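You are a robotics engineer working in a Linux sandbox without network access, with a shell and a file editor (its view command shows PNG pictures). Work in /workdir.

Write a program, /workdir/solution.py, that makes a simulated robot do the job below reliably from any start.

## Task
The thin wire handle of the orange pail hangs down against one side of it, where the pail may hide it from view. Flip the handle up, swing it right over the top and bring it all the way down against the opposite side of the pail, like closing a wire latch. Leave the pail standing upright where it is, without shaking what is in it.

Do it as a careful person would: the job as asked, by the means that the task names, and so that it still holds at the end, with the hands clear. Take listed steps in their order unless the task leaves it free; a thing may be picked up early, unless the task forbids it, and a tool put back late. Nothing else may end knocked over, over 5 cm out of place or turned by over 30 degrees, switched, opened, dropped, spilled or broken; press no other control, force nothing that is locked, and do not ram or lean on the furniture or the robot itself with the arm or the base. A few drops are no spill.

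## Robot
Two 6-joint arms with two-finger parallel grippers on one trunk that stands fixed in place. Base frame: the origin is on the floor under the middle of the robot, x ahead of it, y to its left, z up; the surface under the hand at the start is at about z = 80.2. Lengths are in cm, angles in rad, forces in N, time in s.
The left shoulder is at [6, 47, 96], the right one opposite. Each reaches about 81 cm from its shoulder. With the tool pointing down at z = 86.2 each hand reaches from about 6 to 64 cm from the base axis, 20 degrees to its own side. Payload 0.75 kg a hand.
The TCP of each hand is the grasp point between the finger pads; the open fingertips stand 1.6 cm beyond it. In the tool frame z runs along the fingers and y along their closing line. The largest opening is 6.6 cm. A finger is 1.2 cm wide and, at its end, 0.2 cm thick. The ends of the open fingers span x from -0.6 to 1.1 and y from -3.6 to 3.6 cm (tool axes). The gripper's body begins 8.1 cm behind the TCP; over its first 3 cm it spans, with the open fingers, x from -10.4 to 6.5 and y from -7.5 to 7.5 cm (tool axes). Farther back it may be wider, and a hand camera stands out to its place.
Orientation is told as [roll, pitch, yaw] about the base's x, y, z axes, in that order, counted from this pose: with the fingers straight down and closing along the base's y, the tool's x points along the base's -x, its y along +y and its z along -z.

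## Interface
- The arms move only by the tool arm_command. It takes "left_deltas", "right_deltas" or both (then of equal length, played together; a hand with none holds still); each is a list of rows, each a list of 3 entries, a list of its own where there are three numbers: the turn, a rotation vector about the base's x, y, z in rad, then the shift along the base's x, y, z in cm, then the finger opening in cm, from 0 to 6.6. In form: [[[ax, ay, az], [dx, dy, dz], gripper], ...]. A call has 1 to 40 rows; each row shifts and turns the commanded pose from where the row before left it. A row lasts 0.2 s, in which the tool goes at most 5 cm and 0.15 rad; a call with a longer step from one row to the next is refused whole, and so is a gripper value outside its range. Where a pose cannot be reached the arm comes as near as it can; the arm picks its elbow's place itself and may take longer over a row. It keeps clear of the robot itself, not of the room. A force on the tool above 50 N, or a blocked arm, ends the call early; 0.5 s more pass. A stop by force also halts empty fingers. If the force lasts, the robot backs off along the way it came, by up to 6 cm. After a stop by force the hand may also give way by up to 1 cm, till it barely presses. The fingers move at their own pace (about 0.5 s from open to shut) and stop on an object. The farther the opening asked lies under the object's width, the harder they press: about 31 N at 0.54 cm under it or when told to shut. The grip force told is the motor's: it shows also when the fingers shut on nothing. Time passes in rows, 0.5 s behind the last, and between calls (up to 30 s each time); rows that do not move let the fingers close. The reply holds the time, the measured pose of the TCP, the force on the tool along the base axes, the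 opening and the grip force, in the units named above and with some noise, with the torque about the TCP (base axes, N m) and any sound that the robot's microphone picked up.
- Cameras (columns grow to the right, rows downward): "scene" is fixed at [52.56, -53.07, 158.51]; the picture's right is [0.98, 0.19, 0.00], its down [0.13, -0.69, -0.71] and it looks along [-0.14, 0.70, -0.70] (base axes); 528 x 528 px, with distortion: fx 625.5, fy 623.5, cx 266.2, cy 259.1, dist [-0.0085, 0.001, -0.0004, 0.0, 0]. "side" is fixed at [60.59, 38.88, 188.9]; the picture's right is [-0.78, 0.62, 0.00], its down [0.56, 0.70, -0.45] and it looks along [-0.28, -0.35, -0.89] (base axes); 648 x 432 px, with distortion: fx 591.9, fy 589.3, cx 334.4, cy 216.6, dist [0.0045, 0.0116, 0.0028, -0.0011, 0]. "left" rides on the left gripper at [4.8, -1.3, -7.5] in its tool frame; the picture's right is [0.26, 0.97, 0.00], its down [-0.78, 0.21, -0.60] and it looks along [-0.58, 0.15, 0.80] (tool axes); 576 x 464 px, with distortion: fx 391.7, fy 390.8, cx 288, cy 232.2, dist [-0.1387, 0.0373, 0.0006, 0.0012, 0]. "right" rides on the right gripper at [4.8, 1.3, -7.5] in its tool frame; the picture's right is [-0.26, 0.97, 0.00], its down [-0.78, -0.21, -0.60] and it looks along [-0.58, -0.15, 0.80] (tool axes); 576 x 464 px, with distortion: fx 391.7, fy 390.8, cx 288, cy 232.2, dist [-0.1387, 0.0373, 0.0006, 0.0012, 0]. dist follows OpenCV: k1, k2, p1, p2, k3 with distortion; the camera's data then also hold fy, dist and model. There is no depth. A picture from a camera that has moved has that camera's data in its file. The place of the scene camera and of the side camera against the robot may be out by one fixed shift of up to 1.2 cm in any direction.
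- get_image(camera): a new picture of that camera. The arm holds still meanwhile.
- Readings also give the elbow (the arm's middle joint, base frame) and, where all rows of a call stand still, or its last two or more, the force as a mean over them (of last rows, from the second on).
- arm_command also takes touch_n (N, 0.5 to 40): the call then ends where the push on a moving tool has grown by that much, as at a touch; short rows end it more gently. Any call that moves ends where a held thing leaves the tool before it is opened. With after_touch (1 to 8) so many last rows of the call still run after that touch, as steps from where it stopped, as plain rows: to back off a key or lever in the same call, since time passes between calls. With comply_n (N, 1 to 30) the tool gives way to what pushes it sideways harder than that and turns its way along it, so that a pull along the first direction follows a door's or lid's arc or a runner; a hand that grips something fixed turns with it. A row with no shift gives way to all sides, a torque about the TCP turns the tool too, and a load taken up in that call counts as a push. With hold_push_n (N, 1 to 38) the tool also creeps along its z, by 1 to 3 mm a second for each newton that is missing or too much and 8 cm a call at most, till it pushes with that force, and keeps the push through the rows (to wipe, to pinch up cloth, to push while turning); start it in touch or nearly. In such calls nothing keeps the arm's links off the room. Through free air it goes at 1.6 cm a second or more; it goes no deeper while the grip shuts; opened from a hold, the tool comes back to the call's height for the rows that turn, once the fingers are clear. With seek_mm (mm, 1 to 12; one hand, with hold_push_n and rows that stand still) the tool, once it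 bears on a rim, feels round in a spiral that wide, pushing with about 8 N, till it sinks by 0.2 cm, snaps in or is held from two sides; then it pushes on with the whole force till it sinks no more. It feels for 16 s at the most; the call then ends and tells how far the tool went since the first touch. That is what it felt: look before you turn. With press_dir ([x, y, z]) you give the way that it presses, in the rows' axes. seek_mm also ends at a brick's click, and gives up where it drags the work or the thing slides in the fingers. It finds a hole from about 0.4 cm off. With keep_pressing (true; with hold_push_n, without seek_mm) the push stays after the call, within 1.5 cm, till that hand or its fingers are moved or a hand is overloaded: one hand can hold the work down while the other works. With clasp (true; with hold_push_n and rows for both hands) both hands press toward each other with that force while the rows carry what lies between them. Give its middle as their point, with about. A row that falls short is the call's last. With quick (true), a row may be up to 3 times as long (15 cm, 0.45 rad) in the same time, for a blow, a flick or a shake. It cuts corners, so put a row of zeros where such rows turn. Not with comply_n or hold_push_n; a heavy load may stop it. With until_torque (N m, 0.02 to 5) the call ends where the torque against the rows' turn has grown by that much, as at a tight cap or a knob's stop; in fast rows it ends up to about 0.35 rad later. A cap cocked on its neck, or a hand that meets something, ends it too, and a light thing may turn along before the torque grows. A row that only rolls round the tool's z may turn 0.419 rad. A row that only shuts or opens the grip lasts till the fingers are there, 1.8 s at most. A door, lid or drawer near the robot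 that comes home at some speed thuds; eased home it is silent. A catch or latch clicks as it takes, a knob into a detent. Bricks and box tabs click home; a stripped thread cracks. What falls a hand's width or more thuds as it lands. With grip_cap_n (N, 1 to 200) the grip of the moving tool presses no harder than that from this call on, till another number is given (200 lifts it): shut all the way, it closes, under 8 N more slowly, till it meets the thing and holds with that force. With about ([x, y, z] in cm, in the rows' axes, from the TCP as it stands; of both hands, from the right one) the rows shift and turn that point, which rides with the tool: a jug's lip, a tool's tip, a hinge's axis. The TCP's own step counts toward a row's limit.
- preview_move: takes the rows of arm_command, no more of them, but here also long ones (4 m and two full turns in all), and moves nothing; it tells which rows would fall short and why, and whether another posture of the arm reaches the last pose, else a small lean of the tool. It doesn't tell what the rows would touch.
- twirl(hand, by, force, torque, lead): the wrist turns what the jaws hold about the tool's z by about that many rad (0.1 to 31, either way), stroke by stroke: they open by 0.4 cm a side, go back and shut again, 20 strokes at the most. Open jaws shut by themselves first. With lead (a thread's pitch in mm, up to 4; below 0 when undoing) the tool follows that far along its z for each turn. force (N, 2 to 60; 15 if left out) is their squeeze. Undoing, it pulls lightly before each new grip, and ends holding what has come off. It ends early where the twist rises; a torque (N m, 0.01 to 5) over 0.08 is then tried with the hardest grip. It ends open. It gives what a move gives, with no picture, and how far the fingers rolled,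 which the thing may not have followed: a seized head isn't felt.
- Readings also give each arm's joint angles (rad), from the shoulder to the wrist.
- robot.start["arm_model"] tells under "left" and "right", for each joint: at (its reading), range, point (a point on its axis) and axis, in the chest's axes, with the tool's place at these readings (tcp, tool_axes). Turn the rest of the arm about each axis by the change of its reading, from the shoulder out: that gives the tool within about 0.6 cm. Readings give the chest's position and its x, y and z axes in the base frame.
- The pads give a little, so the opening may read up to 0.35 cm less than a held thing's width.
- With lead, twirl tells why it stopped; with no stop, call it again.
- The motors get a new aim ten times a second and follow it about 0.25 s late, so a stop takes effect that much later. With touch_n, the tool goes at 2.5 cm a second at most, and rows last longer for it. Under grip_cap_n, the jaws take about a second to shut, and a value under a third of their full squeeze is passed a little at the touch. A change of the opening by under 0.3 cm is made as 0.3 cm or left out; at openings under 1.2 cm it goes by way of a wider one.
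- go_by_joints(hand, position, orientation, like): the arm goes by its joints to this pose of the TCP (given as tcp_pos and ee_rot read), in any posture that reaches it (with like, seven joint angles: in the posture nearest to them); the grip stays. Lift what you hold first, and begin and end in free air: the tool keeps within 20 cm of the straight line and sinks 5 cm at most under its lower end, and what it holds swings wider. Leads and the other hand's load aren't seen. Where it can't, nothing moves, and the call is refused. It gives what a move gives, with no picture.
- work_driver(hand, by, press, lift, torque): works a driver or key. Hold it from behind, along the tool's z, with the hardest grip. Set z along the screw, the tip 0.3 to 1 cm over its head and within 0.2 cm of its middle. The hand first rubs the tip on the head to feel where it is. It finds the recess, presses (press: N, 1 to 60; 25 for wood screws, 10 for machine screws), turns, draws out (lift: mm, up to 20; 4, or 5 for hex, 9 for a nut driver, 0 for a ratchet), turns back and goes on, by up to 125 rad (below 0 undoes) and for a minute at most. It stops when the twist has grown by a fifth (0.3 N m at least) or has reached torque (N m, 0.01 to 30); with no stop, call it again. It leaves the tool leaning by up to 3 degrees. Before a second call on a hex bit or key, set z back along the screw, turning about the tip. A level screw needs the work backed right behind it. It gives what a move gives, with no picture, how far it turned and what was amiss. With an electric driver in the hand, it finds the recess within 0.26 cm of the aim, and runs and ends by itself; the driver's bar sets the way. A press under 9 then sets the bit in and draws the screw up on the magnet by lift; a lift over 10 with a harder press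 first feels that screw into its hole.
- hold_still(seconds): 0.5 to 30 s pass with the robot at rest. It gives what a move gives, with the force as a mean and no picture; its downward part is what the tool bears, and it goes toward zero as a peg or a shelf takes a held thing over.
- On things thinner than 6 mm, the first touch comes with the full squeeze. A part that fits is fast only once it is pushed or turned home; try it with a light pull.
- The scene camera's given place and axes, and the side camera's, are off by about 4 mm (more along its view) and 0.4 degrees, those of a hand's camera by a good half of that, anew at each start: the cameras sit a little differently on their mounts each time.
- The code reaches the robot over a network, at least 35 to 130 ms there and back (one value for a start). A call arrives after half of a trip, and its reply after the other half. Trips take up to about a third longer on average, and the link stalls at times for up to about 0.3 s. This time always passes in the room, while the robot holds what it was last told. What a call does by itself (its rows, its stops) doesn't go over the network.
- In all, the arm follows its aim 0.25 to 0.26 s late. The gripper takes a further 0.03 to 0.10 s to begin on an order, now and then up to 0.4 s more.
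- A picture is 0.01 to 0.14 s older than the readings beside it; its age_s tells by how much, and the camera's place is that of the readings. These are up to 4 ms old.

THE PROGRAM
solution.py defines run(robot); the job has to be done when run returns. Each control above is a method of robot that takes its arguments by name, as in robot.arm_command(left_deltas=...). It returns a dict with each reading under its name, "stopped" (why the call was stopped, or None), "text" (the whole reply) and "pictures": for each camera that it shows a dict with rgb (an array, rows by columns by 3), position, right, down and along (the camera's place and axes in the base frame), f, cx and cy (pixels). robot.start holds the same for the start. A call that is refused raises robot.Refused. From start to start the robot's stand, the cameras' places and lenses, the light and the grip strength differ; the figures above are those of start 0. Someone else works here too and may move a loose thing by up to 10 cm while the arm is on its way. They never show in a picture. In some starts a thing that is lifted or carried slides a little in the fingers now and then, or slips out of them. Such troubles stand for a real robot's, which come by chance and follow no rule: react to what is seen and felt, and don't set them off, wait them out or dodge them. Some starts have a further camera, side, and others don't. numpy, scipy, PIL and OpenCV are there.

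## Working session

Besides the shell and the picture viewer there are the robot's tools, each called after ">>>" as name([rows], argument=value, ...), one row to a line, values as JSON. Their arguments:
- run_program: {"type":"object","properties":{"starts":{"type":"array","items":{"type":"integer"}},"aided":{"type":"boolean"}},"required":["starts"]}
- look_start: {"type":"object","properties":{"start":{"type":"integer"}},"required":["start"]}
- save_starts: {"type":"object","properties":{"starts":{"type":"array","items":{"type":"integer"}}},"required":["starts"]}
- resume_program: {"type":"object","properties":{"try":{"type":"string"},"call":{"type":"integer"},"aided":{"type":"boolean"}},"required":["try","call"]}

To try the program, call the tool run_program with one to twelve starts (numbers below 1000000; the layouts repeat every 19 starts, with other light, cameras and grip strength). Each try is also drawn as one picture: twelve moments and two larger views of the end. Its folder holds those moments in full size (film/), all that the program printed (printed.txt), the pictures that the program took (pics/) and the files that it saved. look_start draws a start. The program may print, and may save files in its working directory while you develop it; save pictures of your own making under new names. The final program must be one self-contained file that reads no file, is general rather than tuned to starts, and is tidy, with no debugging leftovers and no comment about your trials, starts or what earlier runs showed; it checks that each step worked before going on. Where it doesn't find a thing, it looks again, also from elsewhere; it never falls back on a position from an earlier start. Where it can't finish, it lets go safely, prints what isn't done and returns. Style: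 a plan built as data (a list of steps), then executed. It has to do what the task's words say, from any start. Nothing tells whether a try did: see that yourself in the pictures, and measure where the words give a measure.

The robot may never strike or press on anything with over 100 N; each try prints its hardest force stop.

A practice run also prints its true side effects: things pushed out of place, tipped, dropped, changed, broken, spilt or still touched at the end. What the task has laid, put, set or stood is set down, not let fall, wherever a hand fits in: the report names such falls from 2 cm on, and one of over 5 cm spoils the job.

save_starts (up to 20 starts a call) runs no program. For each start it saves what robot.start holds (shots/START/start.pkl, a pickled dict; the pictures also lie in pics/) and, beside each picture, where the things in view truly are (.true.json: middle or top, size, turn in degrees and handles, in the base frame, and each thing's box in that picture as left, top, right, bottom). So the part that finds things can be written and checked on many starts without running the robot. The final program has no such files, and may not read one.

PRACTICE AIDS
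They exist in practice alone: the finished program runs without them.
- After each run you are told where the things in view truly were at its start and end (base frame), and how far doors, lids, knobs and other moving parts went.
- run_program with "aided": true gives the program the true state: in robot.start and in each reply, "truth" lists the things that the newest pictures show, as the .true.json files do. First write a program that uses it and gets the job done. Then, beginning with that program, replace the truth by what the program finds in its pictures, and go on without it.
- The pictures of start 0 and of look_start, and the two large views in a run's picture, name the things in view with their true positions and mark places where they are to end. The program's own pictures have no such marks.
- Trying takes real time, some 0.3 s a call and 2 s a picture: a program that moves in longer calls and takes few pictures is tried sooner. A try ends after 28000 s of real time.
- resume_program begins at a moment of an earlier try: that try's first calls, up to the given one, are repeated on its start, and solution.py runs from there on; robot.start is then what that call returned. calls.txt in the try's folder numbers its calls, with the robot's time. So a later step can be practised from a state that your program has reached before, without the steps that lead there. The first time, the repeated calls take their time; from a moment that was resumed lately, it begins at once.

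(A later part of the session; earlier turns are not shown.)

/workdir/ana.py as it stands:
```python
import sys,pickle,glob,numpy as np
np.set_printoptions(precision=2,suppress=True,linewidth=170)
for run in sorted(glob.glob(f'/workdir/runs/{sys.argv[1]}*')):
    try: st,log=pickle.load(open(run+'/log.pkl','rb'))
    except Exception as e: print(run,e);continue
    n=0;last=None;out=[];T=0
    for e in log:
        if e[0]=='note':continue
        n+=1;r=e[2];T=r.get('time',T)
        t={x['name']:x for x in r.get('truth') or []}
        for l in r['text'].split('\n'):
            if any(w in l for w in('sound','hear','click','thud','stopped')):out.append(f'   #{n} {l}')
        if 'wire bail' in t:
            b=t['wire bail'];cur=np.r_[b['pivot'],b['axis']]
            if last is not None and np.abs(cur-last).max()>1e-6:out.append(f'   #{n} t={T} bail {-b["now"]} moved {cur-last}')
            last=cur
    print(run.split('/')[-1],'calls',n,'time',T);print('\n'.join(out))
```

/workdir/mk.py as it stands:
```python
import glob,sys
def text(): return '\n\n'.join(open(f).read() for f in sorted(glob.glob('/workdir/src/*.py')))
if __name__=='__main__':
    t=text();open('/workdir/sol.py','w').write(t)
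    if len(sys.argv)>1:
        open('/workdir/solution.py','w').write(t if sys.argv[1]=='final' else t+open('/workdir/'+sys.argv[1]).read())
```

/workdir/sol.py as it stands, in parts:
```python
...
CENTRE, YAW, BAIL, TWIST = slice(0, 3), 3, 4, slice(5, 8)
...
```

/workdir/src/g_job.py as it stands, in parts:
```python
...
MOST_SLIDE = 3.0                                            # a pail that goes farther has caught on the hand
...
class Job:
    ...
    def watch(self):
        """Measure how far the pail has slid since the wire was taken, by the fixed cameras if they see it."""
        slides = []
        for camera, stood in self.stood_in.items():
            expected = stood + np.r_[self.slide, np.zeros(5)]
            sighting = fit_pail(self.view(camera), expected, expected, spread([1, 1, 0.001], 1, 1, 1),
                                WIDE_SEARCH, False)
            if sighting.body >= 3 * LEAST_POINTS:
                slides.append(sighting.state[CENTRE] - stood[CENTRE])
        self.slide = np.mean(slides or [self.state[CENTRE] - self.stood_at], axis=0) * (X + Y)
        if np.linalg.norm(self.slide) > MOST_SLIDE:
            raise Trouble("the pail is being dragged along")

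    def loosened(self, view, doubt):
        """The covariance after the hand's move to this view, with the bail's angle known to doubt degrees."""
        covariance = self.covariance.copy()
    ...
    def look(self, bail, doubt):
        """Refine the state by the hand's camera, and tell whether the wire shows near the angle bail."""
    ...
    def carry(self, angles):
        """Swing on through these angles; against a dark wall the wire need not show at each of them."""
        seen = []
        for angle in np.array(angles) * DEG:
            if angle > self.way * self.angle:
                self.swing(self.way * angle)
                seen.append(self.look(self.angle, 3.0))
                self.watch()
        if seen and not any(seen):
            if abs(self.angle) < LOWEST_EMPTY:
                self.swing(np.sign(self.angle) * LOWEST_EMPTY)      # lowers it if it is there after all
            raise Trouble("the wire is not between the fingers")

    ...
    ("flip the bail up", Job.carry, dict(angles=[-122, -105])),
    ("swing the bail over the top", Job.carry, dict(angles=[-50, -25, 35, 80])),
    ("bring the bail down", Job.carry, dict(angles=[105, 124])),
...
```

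```bash
cd /workdir && cp -r src src_v3a && python3 - <<'E'
p='src/g_job.py';s=open(p).read()
s=s.replace('''        """Measure how far the pail has slid since the wire was taken, by the fixed cameras if they see it."""
''','''        """Follow the pail if it slides: by the fixed cameras if they see it, or else by the hand's looks."""
''')
s=s.replace('''        self.slide = np.mean(slides or [self.state[CENTRE] - self.stood_at], axis=0) * (X + Y)
        if np.linalg.norm(self.slide) > MOST_SLIDE:
''','''        slide = np.mean(slides or [self.state[CENTRE] - self.stood_at], axis=0) * (X + Y)
        if slides:
            self.state[CENTRE] += slide - self.slide
        self.slide = slide
        if np.linalg.norm(slide) > MOST_SLIDE:
''')
s=s.replace('''                seen.append(self.look(self.angle, 3.0))
                self.watch()
''','''                self.watch()
                seen.append(self.look(self.angle, 3.0))
''')
s=s.replace("angles=[-50, -25, 35, 80]","angles=[-75, -50, -25, 35, 80]")
open(p,'w').write(s)
E
python3 mk.py dbg.py && diff src_v3a/g_job.py src/g_job.py
```

```text
75c75
<         """Measure how far the pail has slid since the wire was taken, by the fixed cameras if they see it."""
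---
>         """Follow the pail if it slides: by the fixed cameras if they see it, or else by the hand's looks."""
83,84c83,87
<         self.slide = np.mean(slides or [self.state[CENTRE] - self.stood_at], axis=0) * (X + Y)
<         if np.linalg.norm(self.slide) > MOST_SLIDE:
---
>         slide = np.mean(slides or [self.state[CENTRE] - self.stood_at], axis=0) * (X + Y)
>         if slides:
>             self.state[CENTRE] += slide - self.slide
>         self.slide = slide
>         if np.linalg.norm(slide) > MOST_SLIDE:
219d221
<                 seen.append(self.look(self.angle, 3.0))
220a223
>                 seen.append(self.look(self.angle, 3.0))
247c250
<     ("swing the bail over the top", Job.carry, dict(angles=[-50, -25, 35, 80])),
---
>     ("swing the bail over the top", Job.carry, dict(angles=[-75, -50, -25, 35, 80])),
```

>>> run_program(starts=[203,109,5011,777019,6,1], aided=true)

```text
start 203: the program ran to its end; ended at 112 s after 99 calls; force stops 0; side effects: none; picture: runs/026_start203/film.png
truly, at the start (base frame, cm): wire bail middle [54.5, -1.1, 91.1], turned to -139.0 degrees (shut 139.0, open 0.0); old toothbrush middle [49.1, 58.9, 81.5], turned -5.0 degrees; wire brush middle [57.4, -51.1, 82.7], turned -18.0 degrees
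truly, at the end (base frame, cm): wire bail middle [42.9, -0.1, 91.1], turned to 139.0 degrees (shut 139.0, open 0.0); old toothbrush middle [49.1, 58.9, 81.5], turned -5.0 degrees
truly, parts that move: wire bail turns from 139 (shut) to 0 (open) degrees: -139 at the start, -139 to 139 on the way, 139 at the end
  -1.25 -105.83   -1.95    1.22   -2.16] | true [48.3 -0.2 97.2] -0.6 -105.1
         slide [-0.89  0.92] true [-0.8  0.9] [('scene', 158, 0.69, [-0.89, 0.92]), ('side', 130, 0.78, [-0.9, 0.91])]
   look#85 t=88 body 78 wire 25 share 0.87 centre [47.97 -0.29 96.66] d [0.06 0.02 0.02] yaw,bail,twist [  -0.54 -126.09   -2.11    1.07   -2.13] | true [48.3 -0.2 97.2] -1.1 -126.2
== lay the bail against the wall {'angles': [141]}
         slide [-0.89  0.92] true [-0.8  0.9] [('scene', 158, 0.69, [-0.89, 0.92]), ('side', 127, 0.77, [-0.9, 0.91])]
   look#90 t=90 body 91 wire 33 share 0.91 centre [48.06 -0.34 96.72] d [ 0.09 -0.06  0.06] yaw,bail,twist [  -0.96 -139.11   -2.09    0.92   -2.17] | true [48.3 -0.2 97.2] -1.1 -139.0
== draw the fingers out {}
   look#93 t=95 body 108 wire 25 share 0.80 centre [48.06 -0.32 96.73] d [-0.    0.02  0.01] yaw,bail,twist [  -0.77 -138.88   -2.03    0.7    -2.18] | true [48.3 -0.2 97.2] -1.1 -139.0
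The bail lies against the opposite side of the pail.
............................................................................................................................................................................................................................................................................................................................................................................................................................................................................................................................................................................................................................................................................................................................................................................................................................................................................................................................................................................................................................................................................................................................................................................................................................................................................................................................................................................................................................................................................................................................................................

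start 109: the program ran to its end; ended at 114 s after 100 calls; force stops 0; side effects: none; picture: runs/026_start109/film.png
truly, at the start (base frame, cm): wire bail middle [63.1, -14.7, 89.5], turned to -139.0 degrees (shut 139.0, open 0.0); vice jaw middle [32.9, 70.2, 86.1], slid to 0.0 (shut 0.0, open 8.0); vice screw bar middle [25.5, 70.8, 83.7], turned to 0.0 degrees (shut 0.0, open 200.0); paint pail middle [57.8, -14.3, 88.6], turned -95.0 degrees
truly, at the end (base frame, cm): wire bail middle [52.7, -14.0, 89.5], turned to 139.0 degrees (shut 139.0, open 0.0); vice jaw middle [32.9, 70.2, 86.1], slid to 0.0 (shut 0.0, open 8.0); vice screw bar middle [25.5, 70.8, 83.7], turned to 0.0 degrees (shut 0.0, open 200.0); paint pail middle [58.0, -14.2, 88.6], turned -93.0 degrees
truly, parts that move: wire bail turns from 139 (shut) to 0 (open) degrees: -139 at the start, -139 to 139 on the way, 139 at the end; vice jaw slides from 0 (shut) to 80 (open) mm: 0 at the start, 0 to 0 on the way, 0 at the end; vice screw bar turns from 0 (shut) to 200 (open) degrees: 0 at the start, 0 to 0 on the way, 0 at the end
5.4     1.94   -1.9    -1.78] | true [ 58.  -14.2  95.6] -2.9 -104.8
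         slide [0.21 0.05] true [0.2 0.1] [('scene', 186, 0.68, [0.21, 0.06]), ('side', 141, 0.65, [0.21, 0.05])]
   look#86 t=90 body 71 wire 30 share 0.84 centre [ 59.38 -15.49  96.38] d [-0.05  0.1   0.06] yaw,bail,twist [  -4.36 -123.61    2.08   -1.94   -1.69] | true [ 58.  -14.2  95.6] -2.9 -123.5
== lay the bail against the wall {'angles': [141]}
         slide [0.21 0.05] true [0.2 0.1] [('scene', 186, 0.68, [0.21, 0.05]), ('side', 138, 0.63, [0.22, 0.05])]
   look#91 t=93 body 84 wire 33 share 0.87 centre [ 59.28 -15.31  96.4 ] d [-0.11  0.17  0.02] yaw,bail,twist [  -3.91 -139.04    2.21   -2.     -1.75] | true [ 58.  -14.2  95.6] -2.9 -139.0
== draw the fingers out {}
   look#94 t=97 body 102 wire 27 share 0.76 centre [ 59.28 -15.27  96.4 ] d [0.   0.04 0.01] yaw,bail,twist [  -3.75 -139.02    2.31   -2.43   -1.88] | true [ 58.  -14.2  95.6] -2.9 -139.0
The bail lies against the opposite side of the pail.
..............................................................................................................................................................................................................................................................................................................................................................................................................................................................................................................................................................................................................................................................................................................................................................................................................................................................................................................................................................................................................................................................................................................................................................................................................................................................................................................................................................................................................................................................................................................................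..............................

start 5011: the program ran to its end; ended at 115 s after 101 calls; force stops 0; side effects: none; picture: runs/026_start5011/film.png
truly, at the start (base frame, cm): wire bail middle [63.1, -14.7, 89.5], turned to -139.0 degrees (shut 139.0, open 0.0); vice jaw middle [32.9, 70.2, 86.1], slid to 0.0 (shut 0.0, open 8.0); paint pail middle [57.8, -14.3, 88.6], turned -95.0 degrees; vice screw bar middle [25.5, 70.8, 83.7], turned to 0.0 degrees (shut 0.0, open 200.0)
truly, at the end (base frame, cm): wire bail middle [52.5, -13.8, 89.5], turned to 139.0 degrees (shut 139.0, open 0.0); vice jaw middle [32.9, 70.2, 86.1], slid to 0.0 (shut 0.0, open 8.0); paint pail middle [57.8, -14.3, 88.6], turned -95.0 degrees; vice screw bar middle [25.5, 70.8, 83.7], turned to 0.0 degrees (shut 0.0, open 200.0)
truly, parts that move: wire bail turns from 139 (shut) to 0 (open) degrees: -139 at the start, -139 to 139 on the way, 139 at the end; vice jaw slides from 0 (shut) to 80 (open) mm: 0 at the start, 0 to 0 on the way, 0 at the end; vice screw bar turns from 0 (shut) to 200 (open) degrees: 0 at the start, 0 to 0 on the way, 0 at the end
 -6.14 -103.79    1.96   -2.3    -1.53] | true [ 57.8 -14.3  95.6] -5.1 -103.6
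         slide [-0. -0.] true [0. 0.] [('scene', 147, 0.69, [-0.0, -0.0]), ('side', 100, 0.46, [-0.0, 0.0])]
   look#87 t=90 body 60 wire 27 share 0.71 centre [ 59.18 -15.62  96.37] d [0.01 0.12 0.01] yaw,bail,twist [  -6.53 -125.68    1.84   -2.19   -1.57] | true [ 57.8 -14.3  95.6] -5.1 -125.7
== lay the bail against the wall {'angles': [141]}
         slide [-0. -0.] true [0. 0.] [('scene', 147, 0.69, [-0.0, -0.0]), ('side', 102, 0.47, [-0.01, 0.0])]
   look#92 t=94 body 60 wire 31 share 0.70 centre [ 59.12 -15.49  96.38] d [-0.06  0.13  0.02] yaw,bail,twist [  -6.42 -139.05    1.89   -2.16   -1.61] | true [ 57.8 -14.3  95.6] -5.1 -139.0
== draw the fingers out {}
   look#95 t=98 body 99 wire 24 share 0.78 centre [ 59.12 -15.46  96.39] d [-0.    0.03  0.01] yaw,bail,twist [  -5.87 -139.02    1.95   -2.81   -1.75] | true [ 57.8 -14.3  95.6] -5.1 -139.0
The bail lies against the opposite side of the pail.
........................................................................................................................................................................................................................................................................................................................................................................................................................................................................................................................................................................................................................................................................................................................................................................................................................................................................................................................................................................................................................................................................................................................................................................................................................................................................................................................................................................................................................................................................................................................................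....................

start 777019: the program ran to its end; ended at 114 s after 99 calls; force stops 0; side effects: none; picture: runs/026_start777019/film.png
truly, at the start (base frame, cm): wire bail middle [63.1, -14.7, 89.5], turned to -139.0 degrees (shut 139.0, open 0.0); vice jaw middle [32.9, 70.2, 86.1], slid to 0.0 (shut 0.0, open 8.0); vice screw bar middle [25.5, 70.8, 83.7], turned to 0.0 degrees (shut 0.0, open 200.0); paint pail middle [57.8, -14.3, 88.6], turned -95.0 degrees
truly, at the end (base frame, cm): wire bail middle [52.5, -13.8, 89.5], turned to 139.0 degrees (shut 139.0, open 0.0); vice jaw middle [32.9, 70.2, 86.1], slid to 0.0 (shut 0.0, open 8.0); vice screw bar middle [25.5, 70.8, 83.7], turned to 0.0 degrees (shut 0.0, open 200.0)
truly, parts that move: wire bail turns from 139 (shut) to 0 (open) degrees: -139 at the start, -139 to 139 on the way, 139 at the end; vice jaw slides from 0 (shut) to 80 (open) mm: 0 at the start, 0 to 0 on the way, 0 at the end; vice screw bar turns from 0 (shut) to 200 (open) degrees: 0 at the start, 0 to 0 on the way, 0 at the end
   1.6    -2.34   -1.73] | true [ 57.8 -14.3  95.6] -5.1 -105.7
         slide [-0.01 -0.01] true [0. 0.] [('scene', 124, 0.54, [-0.02, -0.01]), ('side', 90, 0.47, [-0.01, -0.01])]
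   look#85 t=90 body 61 wire 25 share 0.75 centre [ 59.15 -15.58  96.34] d [ 0.01  0.1  -0.02] yaw,bail,twist [  -6.61 -126.43    1.59   -2.36   -1.77] | true [ 57.8 -14.3  95.6] -5.1 -126.2
== lay the bail against the wall {'angles': [141]}
         slide [-0.02 -0.01] true [0. 0.] [('scene', 127, 0.55, [-0.02, -0.01]), ('side', 86, 0.45, [-0.01, -0.01])]
   look#90 t=93 body 66 wire 32 share 0.80 centre [ 59.1  -15.48  96.37] d [-0.06  0.1   0.03] yaw,bail,twist [  -6.29 -139.02    1.64   -2.36   -1.78] | true [ 57.8 -14.3  95.6] -5.1 -139.0
== draw the fingers out {}
   look#93 t=97 body 99 wire 26 share 0.76 centre [ 59.11 -15.47  96.38] d [0.02 0.01 0.01] yaw,bail,twist [  -5.76 -138.96    1.59   -2.74   -2.02] | true [ 57.8 -14.3  95.6] -5.1 -139.0
The bail lies against the opposite side of the pail.
............................................................................................................................................................................................................................................................................................................................................................................................................................................................................................................................................................................................................................................................................................................................................................................................................................................................................................................................................................................................................................................................................................................................................................................................................................................................................................................................................................................................................................................................................................................................................................

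start 6: the program ran to its end; ended at 114 s after 98 calls; force stops 0; side effects: none; picture: runs/026_start6/film.png
truly, at the start (base frame, cm): wire bail middle [63.5, 11.0, 90.0], turned to -139.0 degrees (shut 139.0, open 0.0); paint pail middle [58.2, 11.3, 89.2], turned -94.0 degrees
truly, at the end (base frame, cm): wire bail middle [52.9, 11.6, 90.0], turned to 139.0 degrees (shut 139.0, open 0.0); paint pail middle [58.2, 11.3, 89.2], turned -94.0 degrees
truly, parts that move: wire bail turns from 139 (shut) to 0 (open) degrees: -139 at the start, -139 to 139 on the way, 139 at the end
 0.03] yaw,bail,twist [  -3.73 -105.49   -1.27    0.53   -1.13] | true [58.2 11.3 96.2] -3.4 -105.1
         slide [-0.  0.] true [0. 0.] [('scene', 164, 0.75, [0.0, 0.0]), ('side', 120, 0.8, [-0.0, 0.0])]
   look#84 t=90 body 62 wire 30 share 0.81 centre [58.63 11.7  96.73] d [-0.03  0.02 -0.03] yaw,bail,twist [  -3.35 -125.53   -1.18    0.56   -1.14] | true [58.2 11.3 96.2] -3.4 -125.3
== lay the bail against the wall {'angles': [141]}
         slide [-0.  0.] true [0. 0.] [('scene', 164, 0.75, [0.0, 0.0]), ('side', 120, 0.8, [-0.0, 0.0])]
   look#89 t=93 body 52 wire 28 share 0.73 centre [58.58 11.63 96.73] d [-0.05 -0.07 -0.  ] yaw,bail,twist [  -3.43 -139.11   -1.21    0.59   -1.12] | true [58.2 11.3 96.2] -3.4 -139.0
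== draw the fingers out {}
   look#92 t=97 body 105 wire 23 share 0.80 centre [58.58 11.61 96.71] d [ 0.   -0.02 -0.02] yaw,bail,twist [  -3.72 -138.95   -1.34    0.46   -1.03] | true [58.2 11.3 96.2] -3.4 -139.0
The bail lies against the opposite side of the pail.
............................................................................................................................................................................................................................................................................................................................................................................................................................................................................................................................................................................................................................................................................................................................................................................................................................................................................................................................................................................................................................................................................................................................................................................................................................................................................................................................................................................................................................................................................................................................................................

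start 1: the program ran to its end; ended at 111 s after 98 calls; force stops 0; side effects: none; picture: runs/026_start1/film.png
truly, at the start (base frame, cm): wire bail middle [64.7, -19.1, 90.7], turned to -139.0 degrees (shut 139.0, open 0.0); vice jaw middle [37.6, 66.8, 87.4], slid to 0.0 (shut 0.0, open 8.0); vice screw bar middle [30.1, 67.7, 85.0], turned to 0.0 degrees (shut 0.0, open 200.0)
truly, at the end (base frame, cm): wire bail middle [54.1, -17.8, 90.7], turned to 139.0 degrees (shut 139.0, open 0.0); vice jaw middle [37.6, 66.8, 87.4], slid to 0.0 (shut 0.0, open 8.0); vice screw bar middle [30.1, 67.7, 85.0], turned to 0.0 degrees (shut 0.0, open 200.0)
truly, parts that move: wire bail turns from 139 (shut) to 0 (open) degrees: -139 at the start, -139 to 139 on the way, 139 at the end; vice jaw slides from 0 (shut) to 80 (open) mm: 0 at the start, 0 to 0 on the way, 0 at the end; vice screw bar turns from 0 (shut) to 200 (open) degrees: 0 at the start, 0 to 0 on the way, 0 at the end
-1.48   -3.75    0.88] | true [ 59.4 -18.5  96.9] -6.9 -105.6
         slide [-0.01 -0.  ] true [0. 0.] [('scene', 138, 0.72, [-0.0, -0.0]), ('side', 143, 0.61, [-0.01, -0.01])]
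   look#84 t=88 body 77 wire 29 share 0.87 centre [ 59.06 -18.19  96.66] d [-0.08 -0.03 -0.01] yaw,bail,twist [  -6.14 -125.75   -1.26   -3.82    0.92] | true [ 59.4 -18.5  96.9] -6.9 -125.6
== lay the bail against the wall {'angles': [141]}
         slide [-0.01 -0.01] true [0. 0.] [('scene', 138, 0.72, [-0.0, -0.0]), ('side', 138, 0.59, [-0.02, -0.01])]
   look#89 t=91 body 93 wire 39 share 0.85 centre [ 59.03 -18.24  96.64] d [-0.02 -0.05 -0.03] yaw,bail,twist [  -6.13 -139.13   -1.16   -3.83    0.97] | true [ 59.4 -18.5  96.9] -6.9 -139.0
== draw the fingers out {}
   look#92 t=95 body 109 wire 27 share 0.78 centre [ 59.02 -18.18  96.67] d [-0.01  0.06  0.03] yaw,bail,twist [  -5.92 -138.88   -0.95   -3.98    1.06] | true [ 59.4 -18.5  96.9] -6.9 -139.0
The bail lies against the opposite side of the pail.
............................................................................................................................................................................................................................................................................................................................................................................................................................................................................................................................................................................................................................................................................................................................................................................................................................................................................................................................................................................................................................................................................................................................................................................................................................................................................................................................................................................................................................................................................................................................................................
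```

```bash
cd /workdir && grep -A22 "flip the bail" runs/026_start203/printed.txt | cut -c1-200; grep -A18 "flip the bail" runs/026_start109/printed.txt | cut -c1-200;  grep -A18 "flip the bail" runs/026_start6/printed.txt | cut -c1-200; grep -c "Could not" runs/026*/printed.txt; python3 ana.py 026 | grep -v moved
```

```text
== flip the bail up {'angles': [-122, -105]}
         slide [-0.12  0.24] true [-0.1  0.2] [('scene', 159, 0.7, [-0.12, 0.25]), ('side', 136, 0.8, [-0.12, 0.24])]
   look#32 t=40 body 31 wire 34 share 0.58 centre [48.87 -1.23 96.73] d [ 0.02 -0.02 -0.01] yaw,bail,twist [  0.37 122.73  -1.54   0.9   -2.12] | true [49.  -0.9 97.2] 0.6 122.2
         slide [-0.03  0.22] true [0.  0.2] [('scene', 160, 0.7, [-0.02, 0.23]), ('side', 135, 0.78, [-0.03, 0.22])]
   look#37 t=43 body 21 wire 42 share 0.64 centre [48.98 -1.26 96.69] d [ 0.02  0.   -0.04] yaw,bail,twist [  0.63 105.01  -1.8    0.93  -2.11] | true [49.1 -0.9 97.2] 1.1 105.7
== swing the bail over the top {'angles': [-75, -50, -25, 35, 80]}
         slide [-0.3   0.35] true [-0.2  0.4] [('scene', 155, 0.68, [-0.31, 0.36]), ('side', 135, 0.8, [-0.3, 0.35])]
   look#44 t=49 body 21 wire 11 share 0.68 centre [48.74 -1.15 96.67] d [ 0.04 -0.03 -0.02] yaw,bail,twist [ 1.64 75.12 -1.48  0.83 -2.01] | true [48.9 -0.7 97.2] 0.0 76.4
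         slide [-0.5   0.47] true [-0.5  0.5] [('scene', 155, 0.68, [-0.5, 0.47]), ('side', 134, 0.8, [-0.51, 0.47])]
   look#50 t=54 body 40 wire 23 share 0.83 centre [48.62 -0.9  97.03] d [0.08 0.14 0.36] yaw,bail,twist [ 0.05 54.79 -0.76  0.93 -2.28] | true [48.6 -0.6 97.2] -0.6 54.6
         slide [-0.92  0.87] true [-0.9  0.9] [('scene', 158, 0.69, [-0.92, 0.87]), ('side', 131, 0.79, [-0.93, 0.87])]
   look#56 t=59 body 60 wire 3 share 0.95 centre [48.2  -0.43 96.99] d [-0.    0.07 -0.04] yaw,bail,twist [ 0.02 25.7  -0.59  0.92 -2.26] | true [48.2 -0.2 97.2] -1.7 32.6
         slide [-0.97  0.89] true [-0.9  0.9] [('scene', 155, 0.68, [-0.96, 0.9]), ('side', 125, 0.75, [-0.97, 0.89])]
   look#65 t=70 body 70 wire 20 share 0.84 centre [48.07 -0.38 96.82] d [-0.09  0.02 -0.17] yaw,bail,twist [ -1.8  -30.67  -1.04   1.17  -2.3 ] | true [48.2 -0.2 97.2] -1.7 -30.5
      reach [0.75 0.12]
         slide [-0.83  0.9 ] true [-0.8  0.9] [('scene', 159, 0.7, [-0.83, 0.9]), ('side', 133, 0.8, [-0.83, 0.9])]
   look#74 t=79 body 46 wire 14 share 0.57 centre [47.91 -0.43 96.73] d [-0.3  -0.06 -0.1 ] yaw,bail,twist [ -1.46 -79.48  -1.46   1.33  -2.41] | true [48.3 -0.2 97.2] -0.6 -78.7
== bring the bail down {'angles': [105, 124]}
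         slide [-0.83  0.89] true [-0.8  0.9] [('scene', 160, 0.7, [-0.83, 0.89]), ('side', 130, 0.78, [-0.84, 0.89])]
   look#80 t=84 body 62 wire 27 share 0.72 centre [47.98 -0.33 96.64] d [ 0.07  0.12 -0.09] yaw,bail,twist [  -1.25 -105.83   -1.95    1.22   -2.16] | true [48.3 -0.2 97.2] -0.6 -105.1
         slide [-0.89  0.92] true [-0.8  0.9] [('scene', 158, 0.69, [-0.89, 0.92]), ('side', 130, 0.78, [-0.9, 0.91])]
   look#85 t=88 body 78 wire 25 share 0.87 centre [47.97 -0.29 96.66] d [0.06 0.02 0.02] yaw,bail,twist [  -0.54 -126.09   -2.11    1.07   -2.13] | true [48.3 -0.2 97.2] -1.1 -126.2
== lay the bail against the wall {'angles': [141]}
== flip the bail up {'angles': [-122, -105]}
         slide [0.09 0.03] true [0.1 0. ] [('scene', 202, 0.73, [0.09, 0.03]), ('side', 139, 0.64, [0.09, 0.03])]
   look#33 t=42 body 30 wire 32 share 0.59 centre [ 59.07 -15.67  96.49] d [ 0.02 -0.06  0.07] yaw,bail,twist [ -5.71 123.8    1.09  -2.15  -1.5 ] | true [ 57.9 -14.3  95.6] -4.0 123.2
         slide [ 0.14 -0.01] true [0.2 0. ] [('scene', 203, 0.74, [0.14, -0.0]), ('side', 142, 0.65, [0.15, -0.01])]
   look#38 t=45 body 22 wire 29 share 0.73 centre [ 59.03 -15.71  96.47] d [-0.1  -0.   -0.02] yaw,bail,twist [ -5.76 103.48   1.14  -2.08  -1.42] | true [ 58.  -14.3  95.6] -4.0 103.5
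== swing the bail over the top {'angles': [-75, -50, -25, 35, 80]}
         slide [ 0.07 -0.  ] true [0.1 0. ] [('scene', 203, 0.74, [0.06, 0.0]), ('side', 143, 0.66, [0.08, -0.0])]
   look#45 t=51 body 21 wire 6 share 0.70 centre [ 58.82 -15.7   96.46] d [-0.13  0.   -0.01] yaw,bail,twist [-5.69 76.77  1.14 -2.16 -1.33] | true [ 57.9 -14.3  95.6] -4.0 76.2
         slide [-0.02 -0.02] true [0. 0.] [('scene', 201, 0.73, [-0.02, -0.02]), ('side', 142, 0.65, [-0.02, -0.02])]
   look#51 t=56 body 32 wire 7 share 0.65 centre [ 58.97 -15.65  96.69] d [0.24 0.08 0.23] yaw,bail,twist [-4.92 50.79  1.59 -2.02 -1.4 ] | true [ 57.8 -14.3  95.6] -5.1 52.0
         slide [-0.09  0.06] true [-0.1  0.1] [('scene', 187, 0.68, [-0.09, 0.07]), ('side', 130, 0.6, [-0.09, 0.06])]
   look#57 t=61 body 44 wire 11 share 0.76 centre [ 58.9  -15.46  96.74] d [0.01 0.1  0.04] yaw,bail,twist [-5.72 27.61  1.98 -1.54 -1.27] | true [ 57.7 -14.2  95.6] -5.1 29.2
         slide [-0.1   0.07] true [-0.1  0.1] [('scene', 176, 0.64, [-0.1, 0.08]), ('side', 141, 0.65, [-0.1, 0.07])]
   look#66 t=72 body 67 wire 18 share 0.82 centre [ 58.8  -15.51  96.68] d [-0.09 -0.06 -0.06] yaw,bail,twist [ -6.79 -34.13   2.11  -1.75  -1.59] | true [ 57.7 -14.2  95.6] -5.1 -33.9
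      reach [0.48 0.27]
         slide [-0.01  0.08] true [0.  0.1] [('scene', 169, 0.61, [-0.01, 0.09]), ('side', 142, 0.65, [-0.0, 0.08])]
   look#75 t=81 body 43 wire 18 share 0.57 centre [ 59.13 -15.62  96.43] d [ 0.24 -0.11 -0.25] yaw,bail,twist [ -6.63 -79.93   2.09  -1.83  -1.94] | true [ 57.8 -14.2  95.6] -4.6 -79.1
== bring the bail down {'angles': [105, 124]}
         slide [0.2  0.07] true [0.2 0.1] [('scene', 184, 0.67, [0.2, 0.07]), ('side', 144, 0.66, [0.2, 0.07])]
== flip the bail up {'angles': [-122, -105]}
         slide [ 0. -0.] true [0. 0.] [('scene', 153, 0.7, [0.0, -0.0]), ('side', 120, 0.8, [-0.0, 0.0])]
   look#32 t=42 body 40 wire 22 share 0.82 centre [58.68 11.51 96.66] d [0.02 0.02 0.  ] yaw,bail,twist [ -2.83 124.26  -0.78  -0.13  -1.53] | true [58.2 11.3 96.2] -3.4 123.5
         slide [ 0. -0.] true [0. 0.] [('scene', 149, 0.68, [0.0, -0.0]), ('side', 120, 0.8, [-0.0, 0.0])]
   look#37 t=45 body 24 wire 26 share 0.71 centre [58.62 11.52 96.56] d [-0.06  0.01 -0.1 ] yaw,bail,twist [ -3.06 105.65  -0.48  -0.19  -1.61] | true [58.2 11.3 96.2] -3.4 105.5
== swing the bail over the top {'angles': [-75, -50, -25, 35, 80]}
         slide [ 0. -0.] true [0. 0.] [('scene', 143, 0.65, [0.0, -0.0]), ('side', 120, 0.8, [-0.0, 0.0])]
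   look#44 t=51 body 24 wire 11 share 0.83 centre [58.53 11.48 96.67] d [-0.08 -0.04  0.11] yaw,bail,twist [-2.79 74.64 -0.44 -0.18 -1.55] | true [58.2 11.3 96.2] -3.4 77.0
         slide [-0.  0.] true [0. 0.] [('scene', 137, 0.62, [0.0, 0.01]), ('side', 114, 0.76, [-0.0, 0.0])]
   look#50 t=56 body 37 wire 21 share 0.86 centre [58.48 11.55 96.69] d [-0.05  0.07  0.02] yaw,bail,twist [-2.94 52.22 -0.77 -0.24 -1.64] | true [58.2 11.3 96.2] -3.4 51.5
         slide [0.   0.01] true [0. 0.] [('scene', 158, 0.72, [0.0, 0.01]), ('side', 109, 0.73, [-0.0, 0.01])]
   look#56 t=61 body 53 wire 26 share 0.98 centre [58.46 11.53 96.66] d [-0.02 -0.02 -0.03] yaw,bail,twist [-2.52 25.51 -0.92  0.02 -1.64] | true [58.2 11.3 96.2] -3.4 24.9
         slide [0. 0.] true [0. 0.] [('scene', 161, 0.73, [0.0, 0.0]), ('side', 114, 0.76, [-0.0, 0.01])]
   look#65 t=72 body 71 wire 20 share 0.90 centre [58.52 11.56 96.69] d [0.06 0.03 0.03] yaw,bail,twist [ -2.4  -36.14  -1.11   0.22  -1.44] | true [58.2 11.3 96.2] -3.4 -36.5
         slide [-0.  0.] true [0. 0.] [('scene', 164, 0.75, [0.0, 0.0]), ('side', 120, 0.8, [-0.0, 0.0])]
   look#73 t=81 body 51 wire 14 share 0.68 centre [58.64 11.64 96.73] d [0.12 0.09 0.04] yaw,bail,twist [ -2.62 -80.89  -1.25   0.39  -1.11] | true [58.2 11.3 96.2] -3.4 -80.8
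== bring the bail down {'angles': [105, 124]}
         slide [-0.  0.] true [0. 0.] [('scene', 164, 0.75, [0.0, 0.0]), ('side', 120, 0.8, [-0.0, 0.0])]
   look#79 t=86 body 62 wire 25 share 0.78 centre [58.66 11.68 96.76] d [0.02 0.04 0.03] yaw,bail,twist [  -3.73 -105.49   -1.27    0.53   -1.13] | true [58.2 11.3 96.2] -3.4 -105.1
runs/026_start1/printed.txt:0
runs/026_start109/printed.txt:0
runs/026_start203/printed.txt:0
runs/026_start5011/printed.txt:0
runs/026_start6/printed.txt:0
runs/026_start777019/printed.txt:0
026_start1 calls 98 time 111.3

026_start109 calls 100 time 113.5
026_start203 calls 99 time 111.7
026_start5011 calls 101 time 114.6

026_start6 calls 98 time 113.9

026_start777019 calls 99 time 114.0
```

View /workdir/runs/026_start203/film.png

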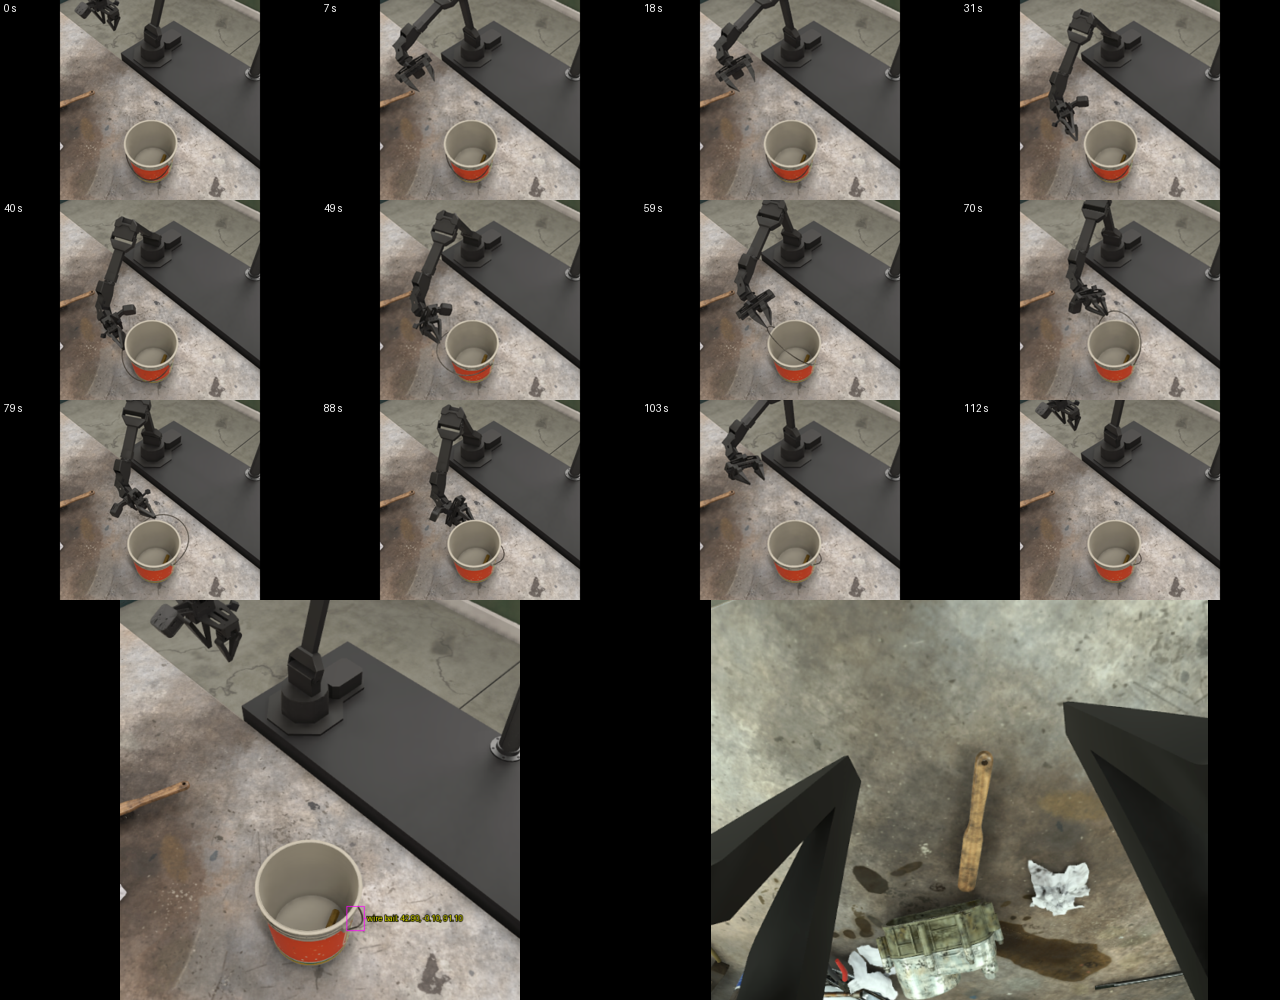

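```bash
cd /workdir && python3 mk.py final && cp solution.py final_v3.py && rm -rf src_v3 && cp -r src src_v3 && awk 'length>120' solution.py; grep -n -i -E "truth|pickle|open\(|debug|trial" solution.py; python3 -m pyflakes solution.py 2>&1 | head; python3 -c "import solution; print(len(solution.PLAN))"; wc -l solution.py
```

```text
python3.13: No module named pyflakes
14
835 solution.py
```

>>> run_program(starts=[300,301,302,303,304,305,306,307,308,309,310,311])

```text
start 300: the program ran to its end; ended at 125 s after 101 calls; force stops 0; side effects: none; picture: runs/027_start300/film.png
truly, at the start (base frame, cm): wire bail middle [62.4, 8.0, 89.7], turned to -139.0 degrees (shut 139.0, open 0.0)
truly, at the end (base frame, cm): wire bail middle [51.7, 7.4, 89.7], turned to 139.0 degrees (shut 139.0, open 0.0)
truly, parts that move: wire bail turns from 139 (shut) to 0 (open) degrees: -139 at the start, -139 to 139 on the way, 139 at the end
The bail lies against the opposite side of the pail.

start 301: the program ran to its end; ended at 112 s after 98 calls; force stops 0; side effects: none; picture: runs/027_start301/film.png
truly, at the start (base frame, cm): wire bail middle [63.7, -16.3, 90.1], turned to -139.0 degrees (shut 139.0, open 0.0); vice jaw middle [34.8, 69.0, 86.8], slid to 0.0 (shut 0.0, open 8.0); vice screw bar middle [27.3, 69.8, 84.4], turned to 0.0 degrees (shut 0.0, open 200.0)
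truly, at the end (base frame, cm): wire bail middle [53.1, -15.3, 90.1], turned to 139.0 degrees (shut 139.0, open 0.0); vice jaw middle [34.8, 69.0, 86.8], slid to 0.0 (shut 0.0, open 8.0); vice screw bar middle [27.3, 69.8, 84.4], turned to 0.0 degrees (shut 0.0, open 200.0)
truly, parts that move: wire bail turns from 139 (shut) to 0 (open) degrees: -139 at the start, -139 to 139 on the way, 139 at the end; vice jaw slides from 0 (shut) to 80 (open) mm: 0 at the start, 0 to 0 on the way, 0 at the end; vice screw bar turns from 0 (shut) to 200 (open) degrees: 0 at the start, 0 to 0 on the way, 0 at the end
The bail lies against the opposite side of the pail.

start 302: the program ran to its end; ended at 111 s after 98 calls; force stops 0; side effects: none; picture: runs/027_start302/film.png
truly, at the start (base frame, cm): wire bail middle [61.9, 7.7, 89.8], turned to -139.0 degrees (shut 139.0, open 0.0)
truly, at the end (base frame, cm): wire bail middle [51.3, 7.0, 89.8], turned to 139.0 degrees (shut 139.0, open 0.0)
truly, parts that move: wire bail turns from 139 (shut) to 0 (open) degrees: -139 at the start, -139 to 139 on the way, 139 at the end
The bail lies against the opposite side of the pail.

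start 303: the program ran to its end; ended at 117 s after 98 calls; force stops 0; side effects: none; picture: runs/027_start303/film.png
truly, at the start (base frame, cm): wire bail middle [62.7, -16.3, 90.5], turned to -139.0 degrees (shut 139.0, open 0.0); vice jaw middle [34.9, 69.4, 87.1], slid to 0.0 (shut 0.0, open 8.0); vice screw bar middle [27.5, 70.3, 84.7], turned to 0.0 degrees (shut 0.0, open 200.0); paint pail middle [57.4, -15.7, 89.6], turned -97.0 degrees
truly, at the end (base frame, cm): wire bail middle [52.1, -15.1, 90.5], turned to 139.0 degrees (shut 139.0, open 0.0); vice jaw middle [34.9, 69.4, 87.1], slid to 0.0 (shut 0.0, open 8.0); vice screw bar middle [27.5, 70.3, 84.7], turned to 0.0 degrees (shut 0.0, open 200.0); paint pail middle [57.4, -15.7, 89.6], turned -97.0 degrees
truly, parts that move: wire bail turns from 139 (shut) to 0 (open) degrees: -139 at the start, -139 to 139 on the way, 139 at the end; vice jaw slides from 0 (shut) to 80 (open) mm: 0 at the start, 0 to 0 on the way, 0 at the end; vice screw bar turns from 0 (shut) to 200 (open) degrees: 0 at the start, 0 to 0 on the way, 0 at the end
The bail lies against the opposite side of the pail.

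start 304: the program ran to its end; ended at 117 s after 98 calls; force stops 0; side effects: none; picture: runs/027_start304/film.png
truly, at the start (base frame, cm): wire bail middle [62.0, -9.1, 90.6], turned to -139.0 degrees (shut 139.0, open 0.0); vice jaw middle [31.7, 75.7, 87.2], slid to 0.0 (shut 0.0, open 8.0); vice screw bar middle [24.2, 76.4, 84.8], turned to 0.0 degrees (shut 0.0, open 200.0)
truly, at the end (base frame, cm): wire bail middle [51.3, -8.2, 90.6], turned to 139.0 degrees (shut 139.0, open 0.0); vice jaw middle [31.7, 75.7, 87.2], slid to 0.0 (shut 0.0, open 8.0); vice screw bar middle [24.2, 76.4, 84.8], turned to 0.0 degrees (shut 0.0, open 200.0)
truly, parts that move: wire bail turns from 139 (shut) to 0 (open) degrees: -139 at the start, -139 to 139 on the way, 139 at the end; vice jaw slides from 0 (shut) to 80 (open) mm: 0 at the start, 0 to 0 on the way, 0 at the end; vice screw bar turns from 0 (shut) to 200 (open) degrees: 0 at the start, 0 to 0 on the way, 0 at the end
The bail lies against the opposite side of the pail.

start 305: the program ran to its end; ended at 115 s after 99 calls; force stops 0; side effects: none; picture: runs/027_start305/film.png
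truly, at the start (base frame, cm): wire bail middle [64.7, -19.1, 90.7], turned to -139.0 degrees (shut 139.0, open 0.0); vice jaw middle [37.6, 66.8, 87.4], slid to 0.0 (shut 0.0, open 8.0); vice screw bar middle [30.1, 67.7, 85.0], turned to 0.0 degrees (shut 0.0, open 200.0)
truly, at the end (base frame, cm): wire bail middle [54.1, -17.8, 90.7], turned to 139.0 degrees (shut 139.0, open 0.0); vice jaw middle [37.6, 66.8, 87.4], slid to 0.0 (shut 0.0, open 8.0); vice screw bar middle [30.1, 67.7, 85.0], turned to 0.0 degrees (shut 0.0, open 200.0)
truly, parts that move: wire bail turns from 139 (shut) to 0 (open) degrees: -139 at the start, -139 to 139 on the way, 139 at the end; vice jaw slides from 0 (shut) to 80 (open) mm: 0 at the start, 0 to 0 on the way, 0 at the end; vice screw bar turns from 0 (shut) to 200 (open) degrees: 0 at the start, 0 to 0 on the way, 0 at the end
The bail lies against the opposite side of the pail.

start 306: the program ran to its end; ended at 110 s after 98 calls; force stops 0; side effects: none; picture: runs/027_start306/film.png
truly, at the start (base frame, cm): wire bail middle [60.1, 9.8, 91.0], turned to -139.0 degrees (shut 139.0, open 0.0)
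truly, at the end (base frame, cm): wire bail middle [49.4, 8.9, 91.0], turned to 139.0 degrees (shut 139.0, open 0.0)
truly, parts that move: wire bail turns from 139 (shut) to 0 (open) degrees: -139 at the start, -139 to 139 on the way, 139 at the end
The bail lies against the opposite side of the pail.

start 307: the program ran to its end; ended at 111 s after 99 calls; force stops 0; side effects: none; picture: runs/027_start307/film.png
truly, at the start (base frame, cm): wire bail middle [58.4, 7.2, 89.5], turned to -139.0 degrees (shut 139.0, open 0.0); paint pail middle [53.0, 7.2, 88.6], turned -90.0 degrees
truly, at the end (base frame, cm): wire bail middle [47.7, 7.2, 89.5], turned to 139.0 degrees (shut 139.0, open 0.0); paint pail middle [53.0, 7.2, 88.6], turned -90.0 degrees
truly, parts that move: wire bail turns from 139 (shut) to 0 (open) degrees: -139 at the start, -139 to 139 on the way, 139 at the end
The bail lies against the opposite side of the pail.

start 308: the program ran to its end; ended at 111 s after 98 calls; force stops 0; side effects: none; picture: runs/027_start308/film.png
truly, at the start (base frame, cm): wire bail middle [62.4, 15.2, 90.4], turned to -139.0 degrees (shut 139.0, open 0.0)
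truly, at the end (base frame, cm): wire bail middle [51.8, 13.9, 90.4], turned to 139.0 degrees (shut 139.0, open 0.0)
truly, parts that move: wire bail turns from 139 (shut) to 0 (open) degrees: -139 at the start, -139 to 139 on the way, 139 at the end
The bail lies against the opposite side of the pail.

start 309: the program ran to its end; ended at 114 s after 98 calls; force stops 0; side effects: none; picture: runs/027_start309/film.png
truly, at the start (base frame, cm): wire bail middle [57.4, 8.7, 89.7], turned to -139.0 degrees (shut 139.0, open 0.0); paint pail middle [52.1, 8.9, 88.8], turned -92.0 degrees
truly, at the end (base frame, cm): wire bail middle [46.7, 9.0, 89.7], turned to 139.0 degrees (shut 139.0, open 0.0); paint pail middle [52.1, 8.9, 88.8], turned -92.0 degrees
truly, parts that move: wire bail turns from 139 (shut) to 0 (open) degrees: -139 at the start, -139 to 139 on the way, 139 at the end
The bail lies against the opposite side of the pail.

start 310: the program ran to its end; ended at 115 s after 102 calls; force stops 0; side effects: none; picture: runs/027_start310/film.png
truly, at the start (base frame, cm): wire bail middle [63.5, 11.0, 90.0], turned to -139.0 degrees (shut 139.0, open 0.0)
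truly, at the end (base frame, cm): wire bail middle [52.8, 11.6, 90.0], turned to 139.0 degrees (shut 139.0, open 0.0)
truly, parts that move: wire bail turns from 139 (shut) to 0 (open) degrees: -139 at the start, -139 to 139 on the way, 139 at the end
The bail lies against the opposite side of the pail.

start 311: the program ran to its end; ended at 114 s after 100 calls; force stops 0; side effects: none; picture: runs/027_start311/film.png
truly, at the start (base frame, cm): paint pail middle [55.4, -7.4, 89.0], turned -92.0 degrees; vice jaw middle [26.3, 75.7, 86.4], slid to 0.0 (shut 0.0, open 8.0)
truly, at the end (base frame, cm): wire bail middle [50.0, -7.2, 89.8], turned to 139.0 degrees (shut 139.0, open 0.0); paint pail middle [55.4, -7.4, 89.0], turned -92.0 degrees; vice jaw middle [26.3, 75.7, 86.4], slid to 0.0 (shut 0.0, open 8.0)
truly, parts that move: vice jaw slides from 0 (shut) to 80 (open) mm: 0 at the start, 0 to 0 on the way, 0 at the end; wire bail turns from 139 (shut) to 0 (open) degrees: -139 at the start, -139 to 139 on the way, 139 at the end
The bail lies against the opposite side of the pail.
```

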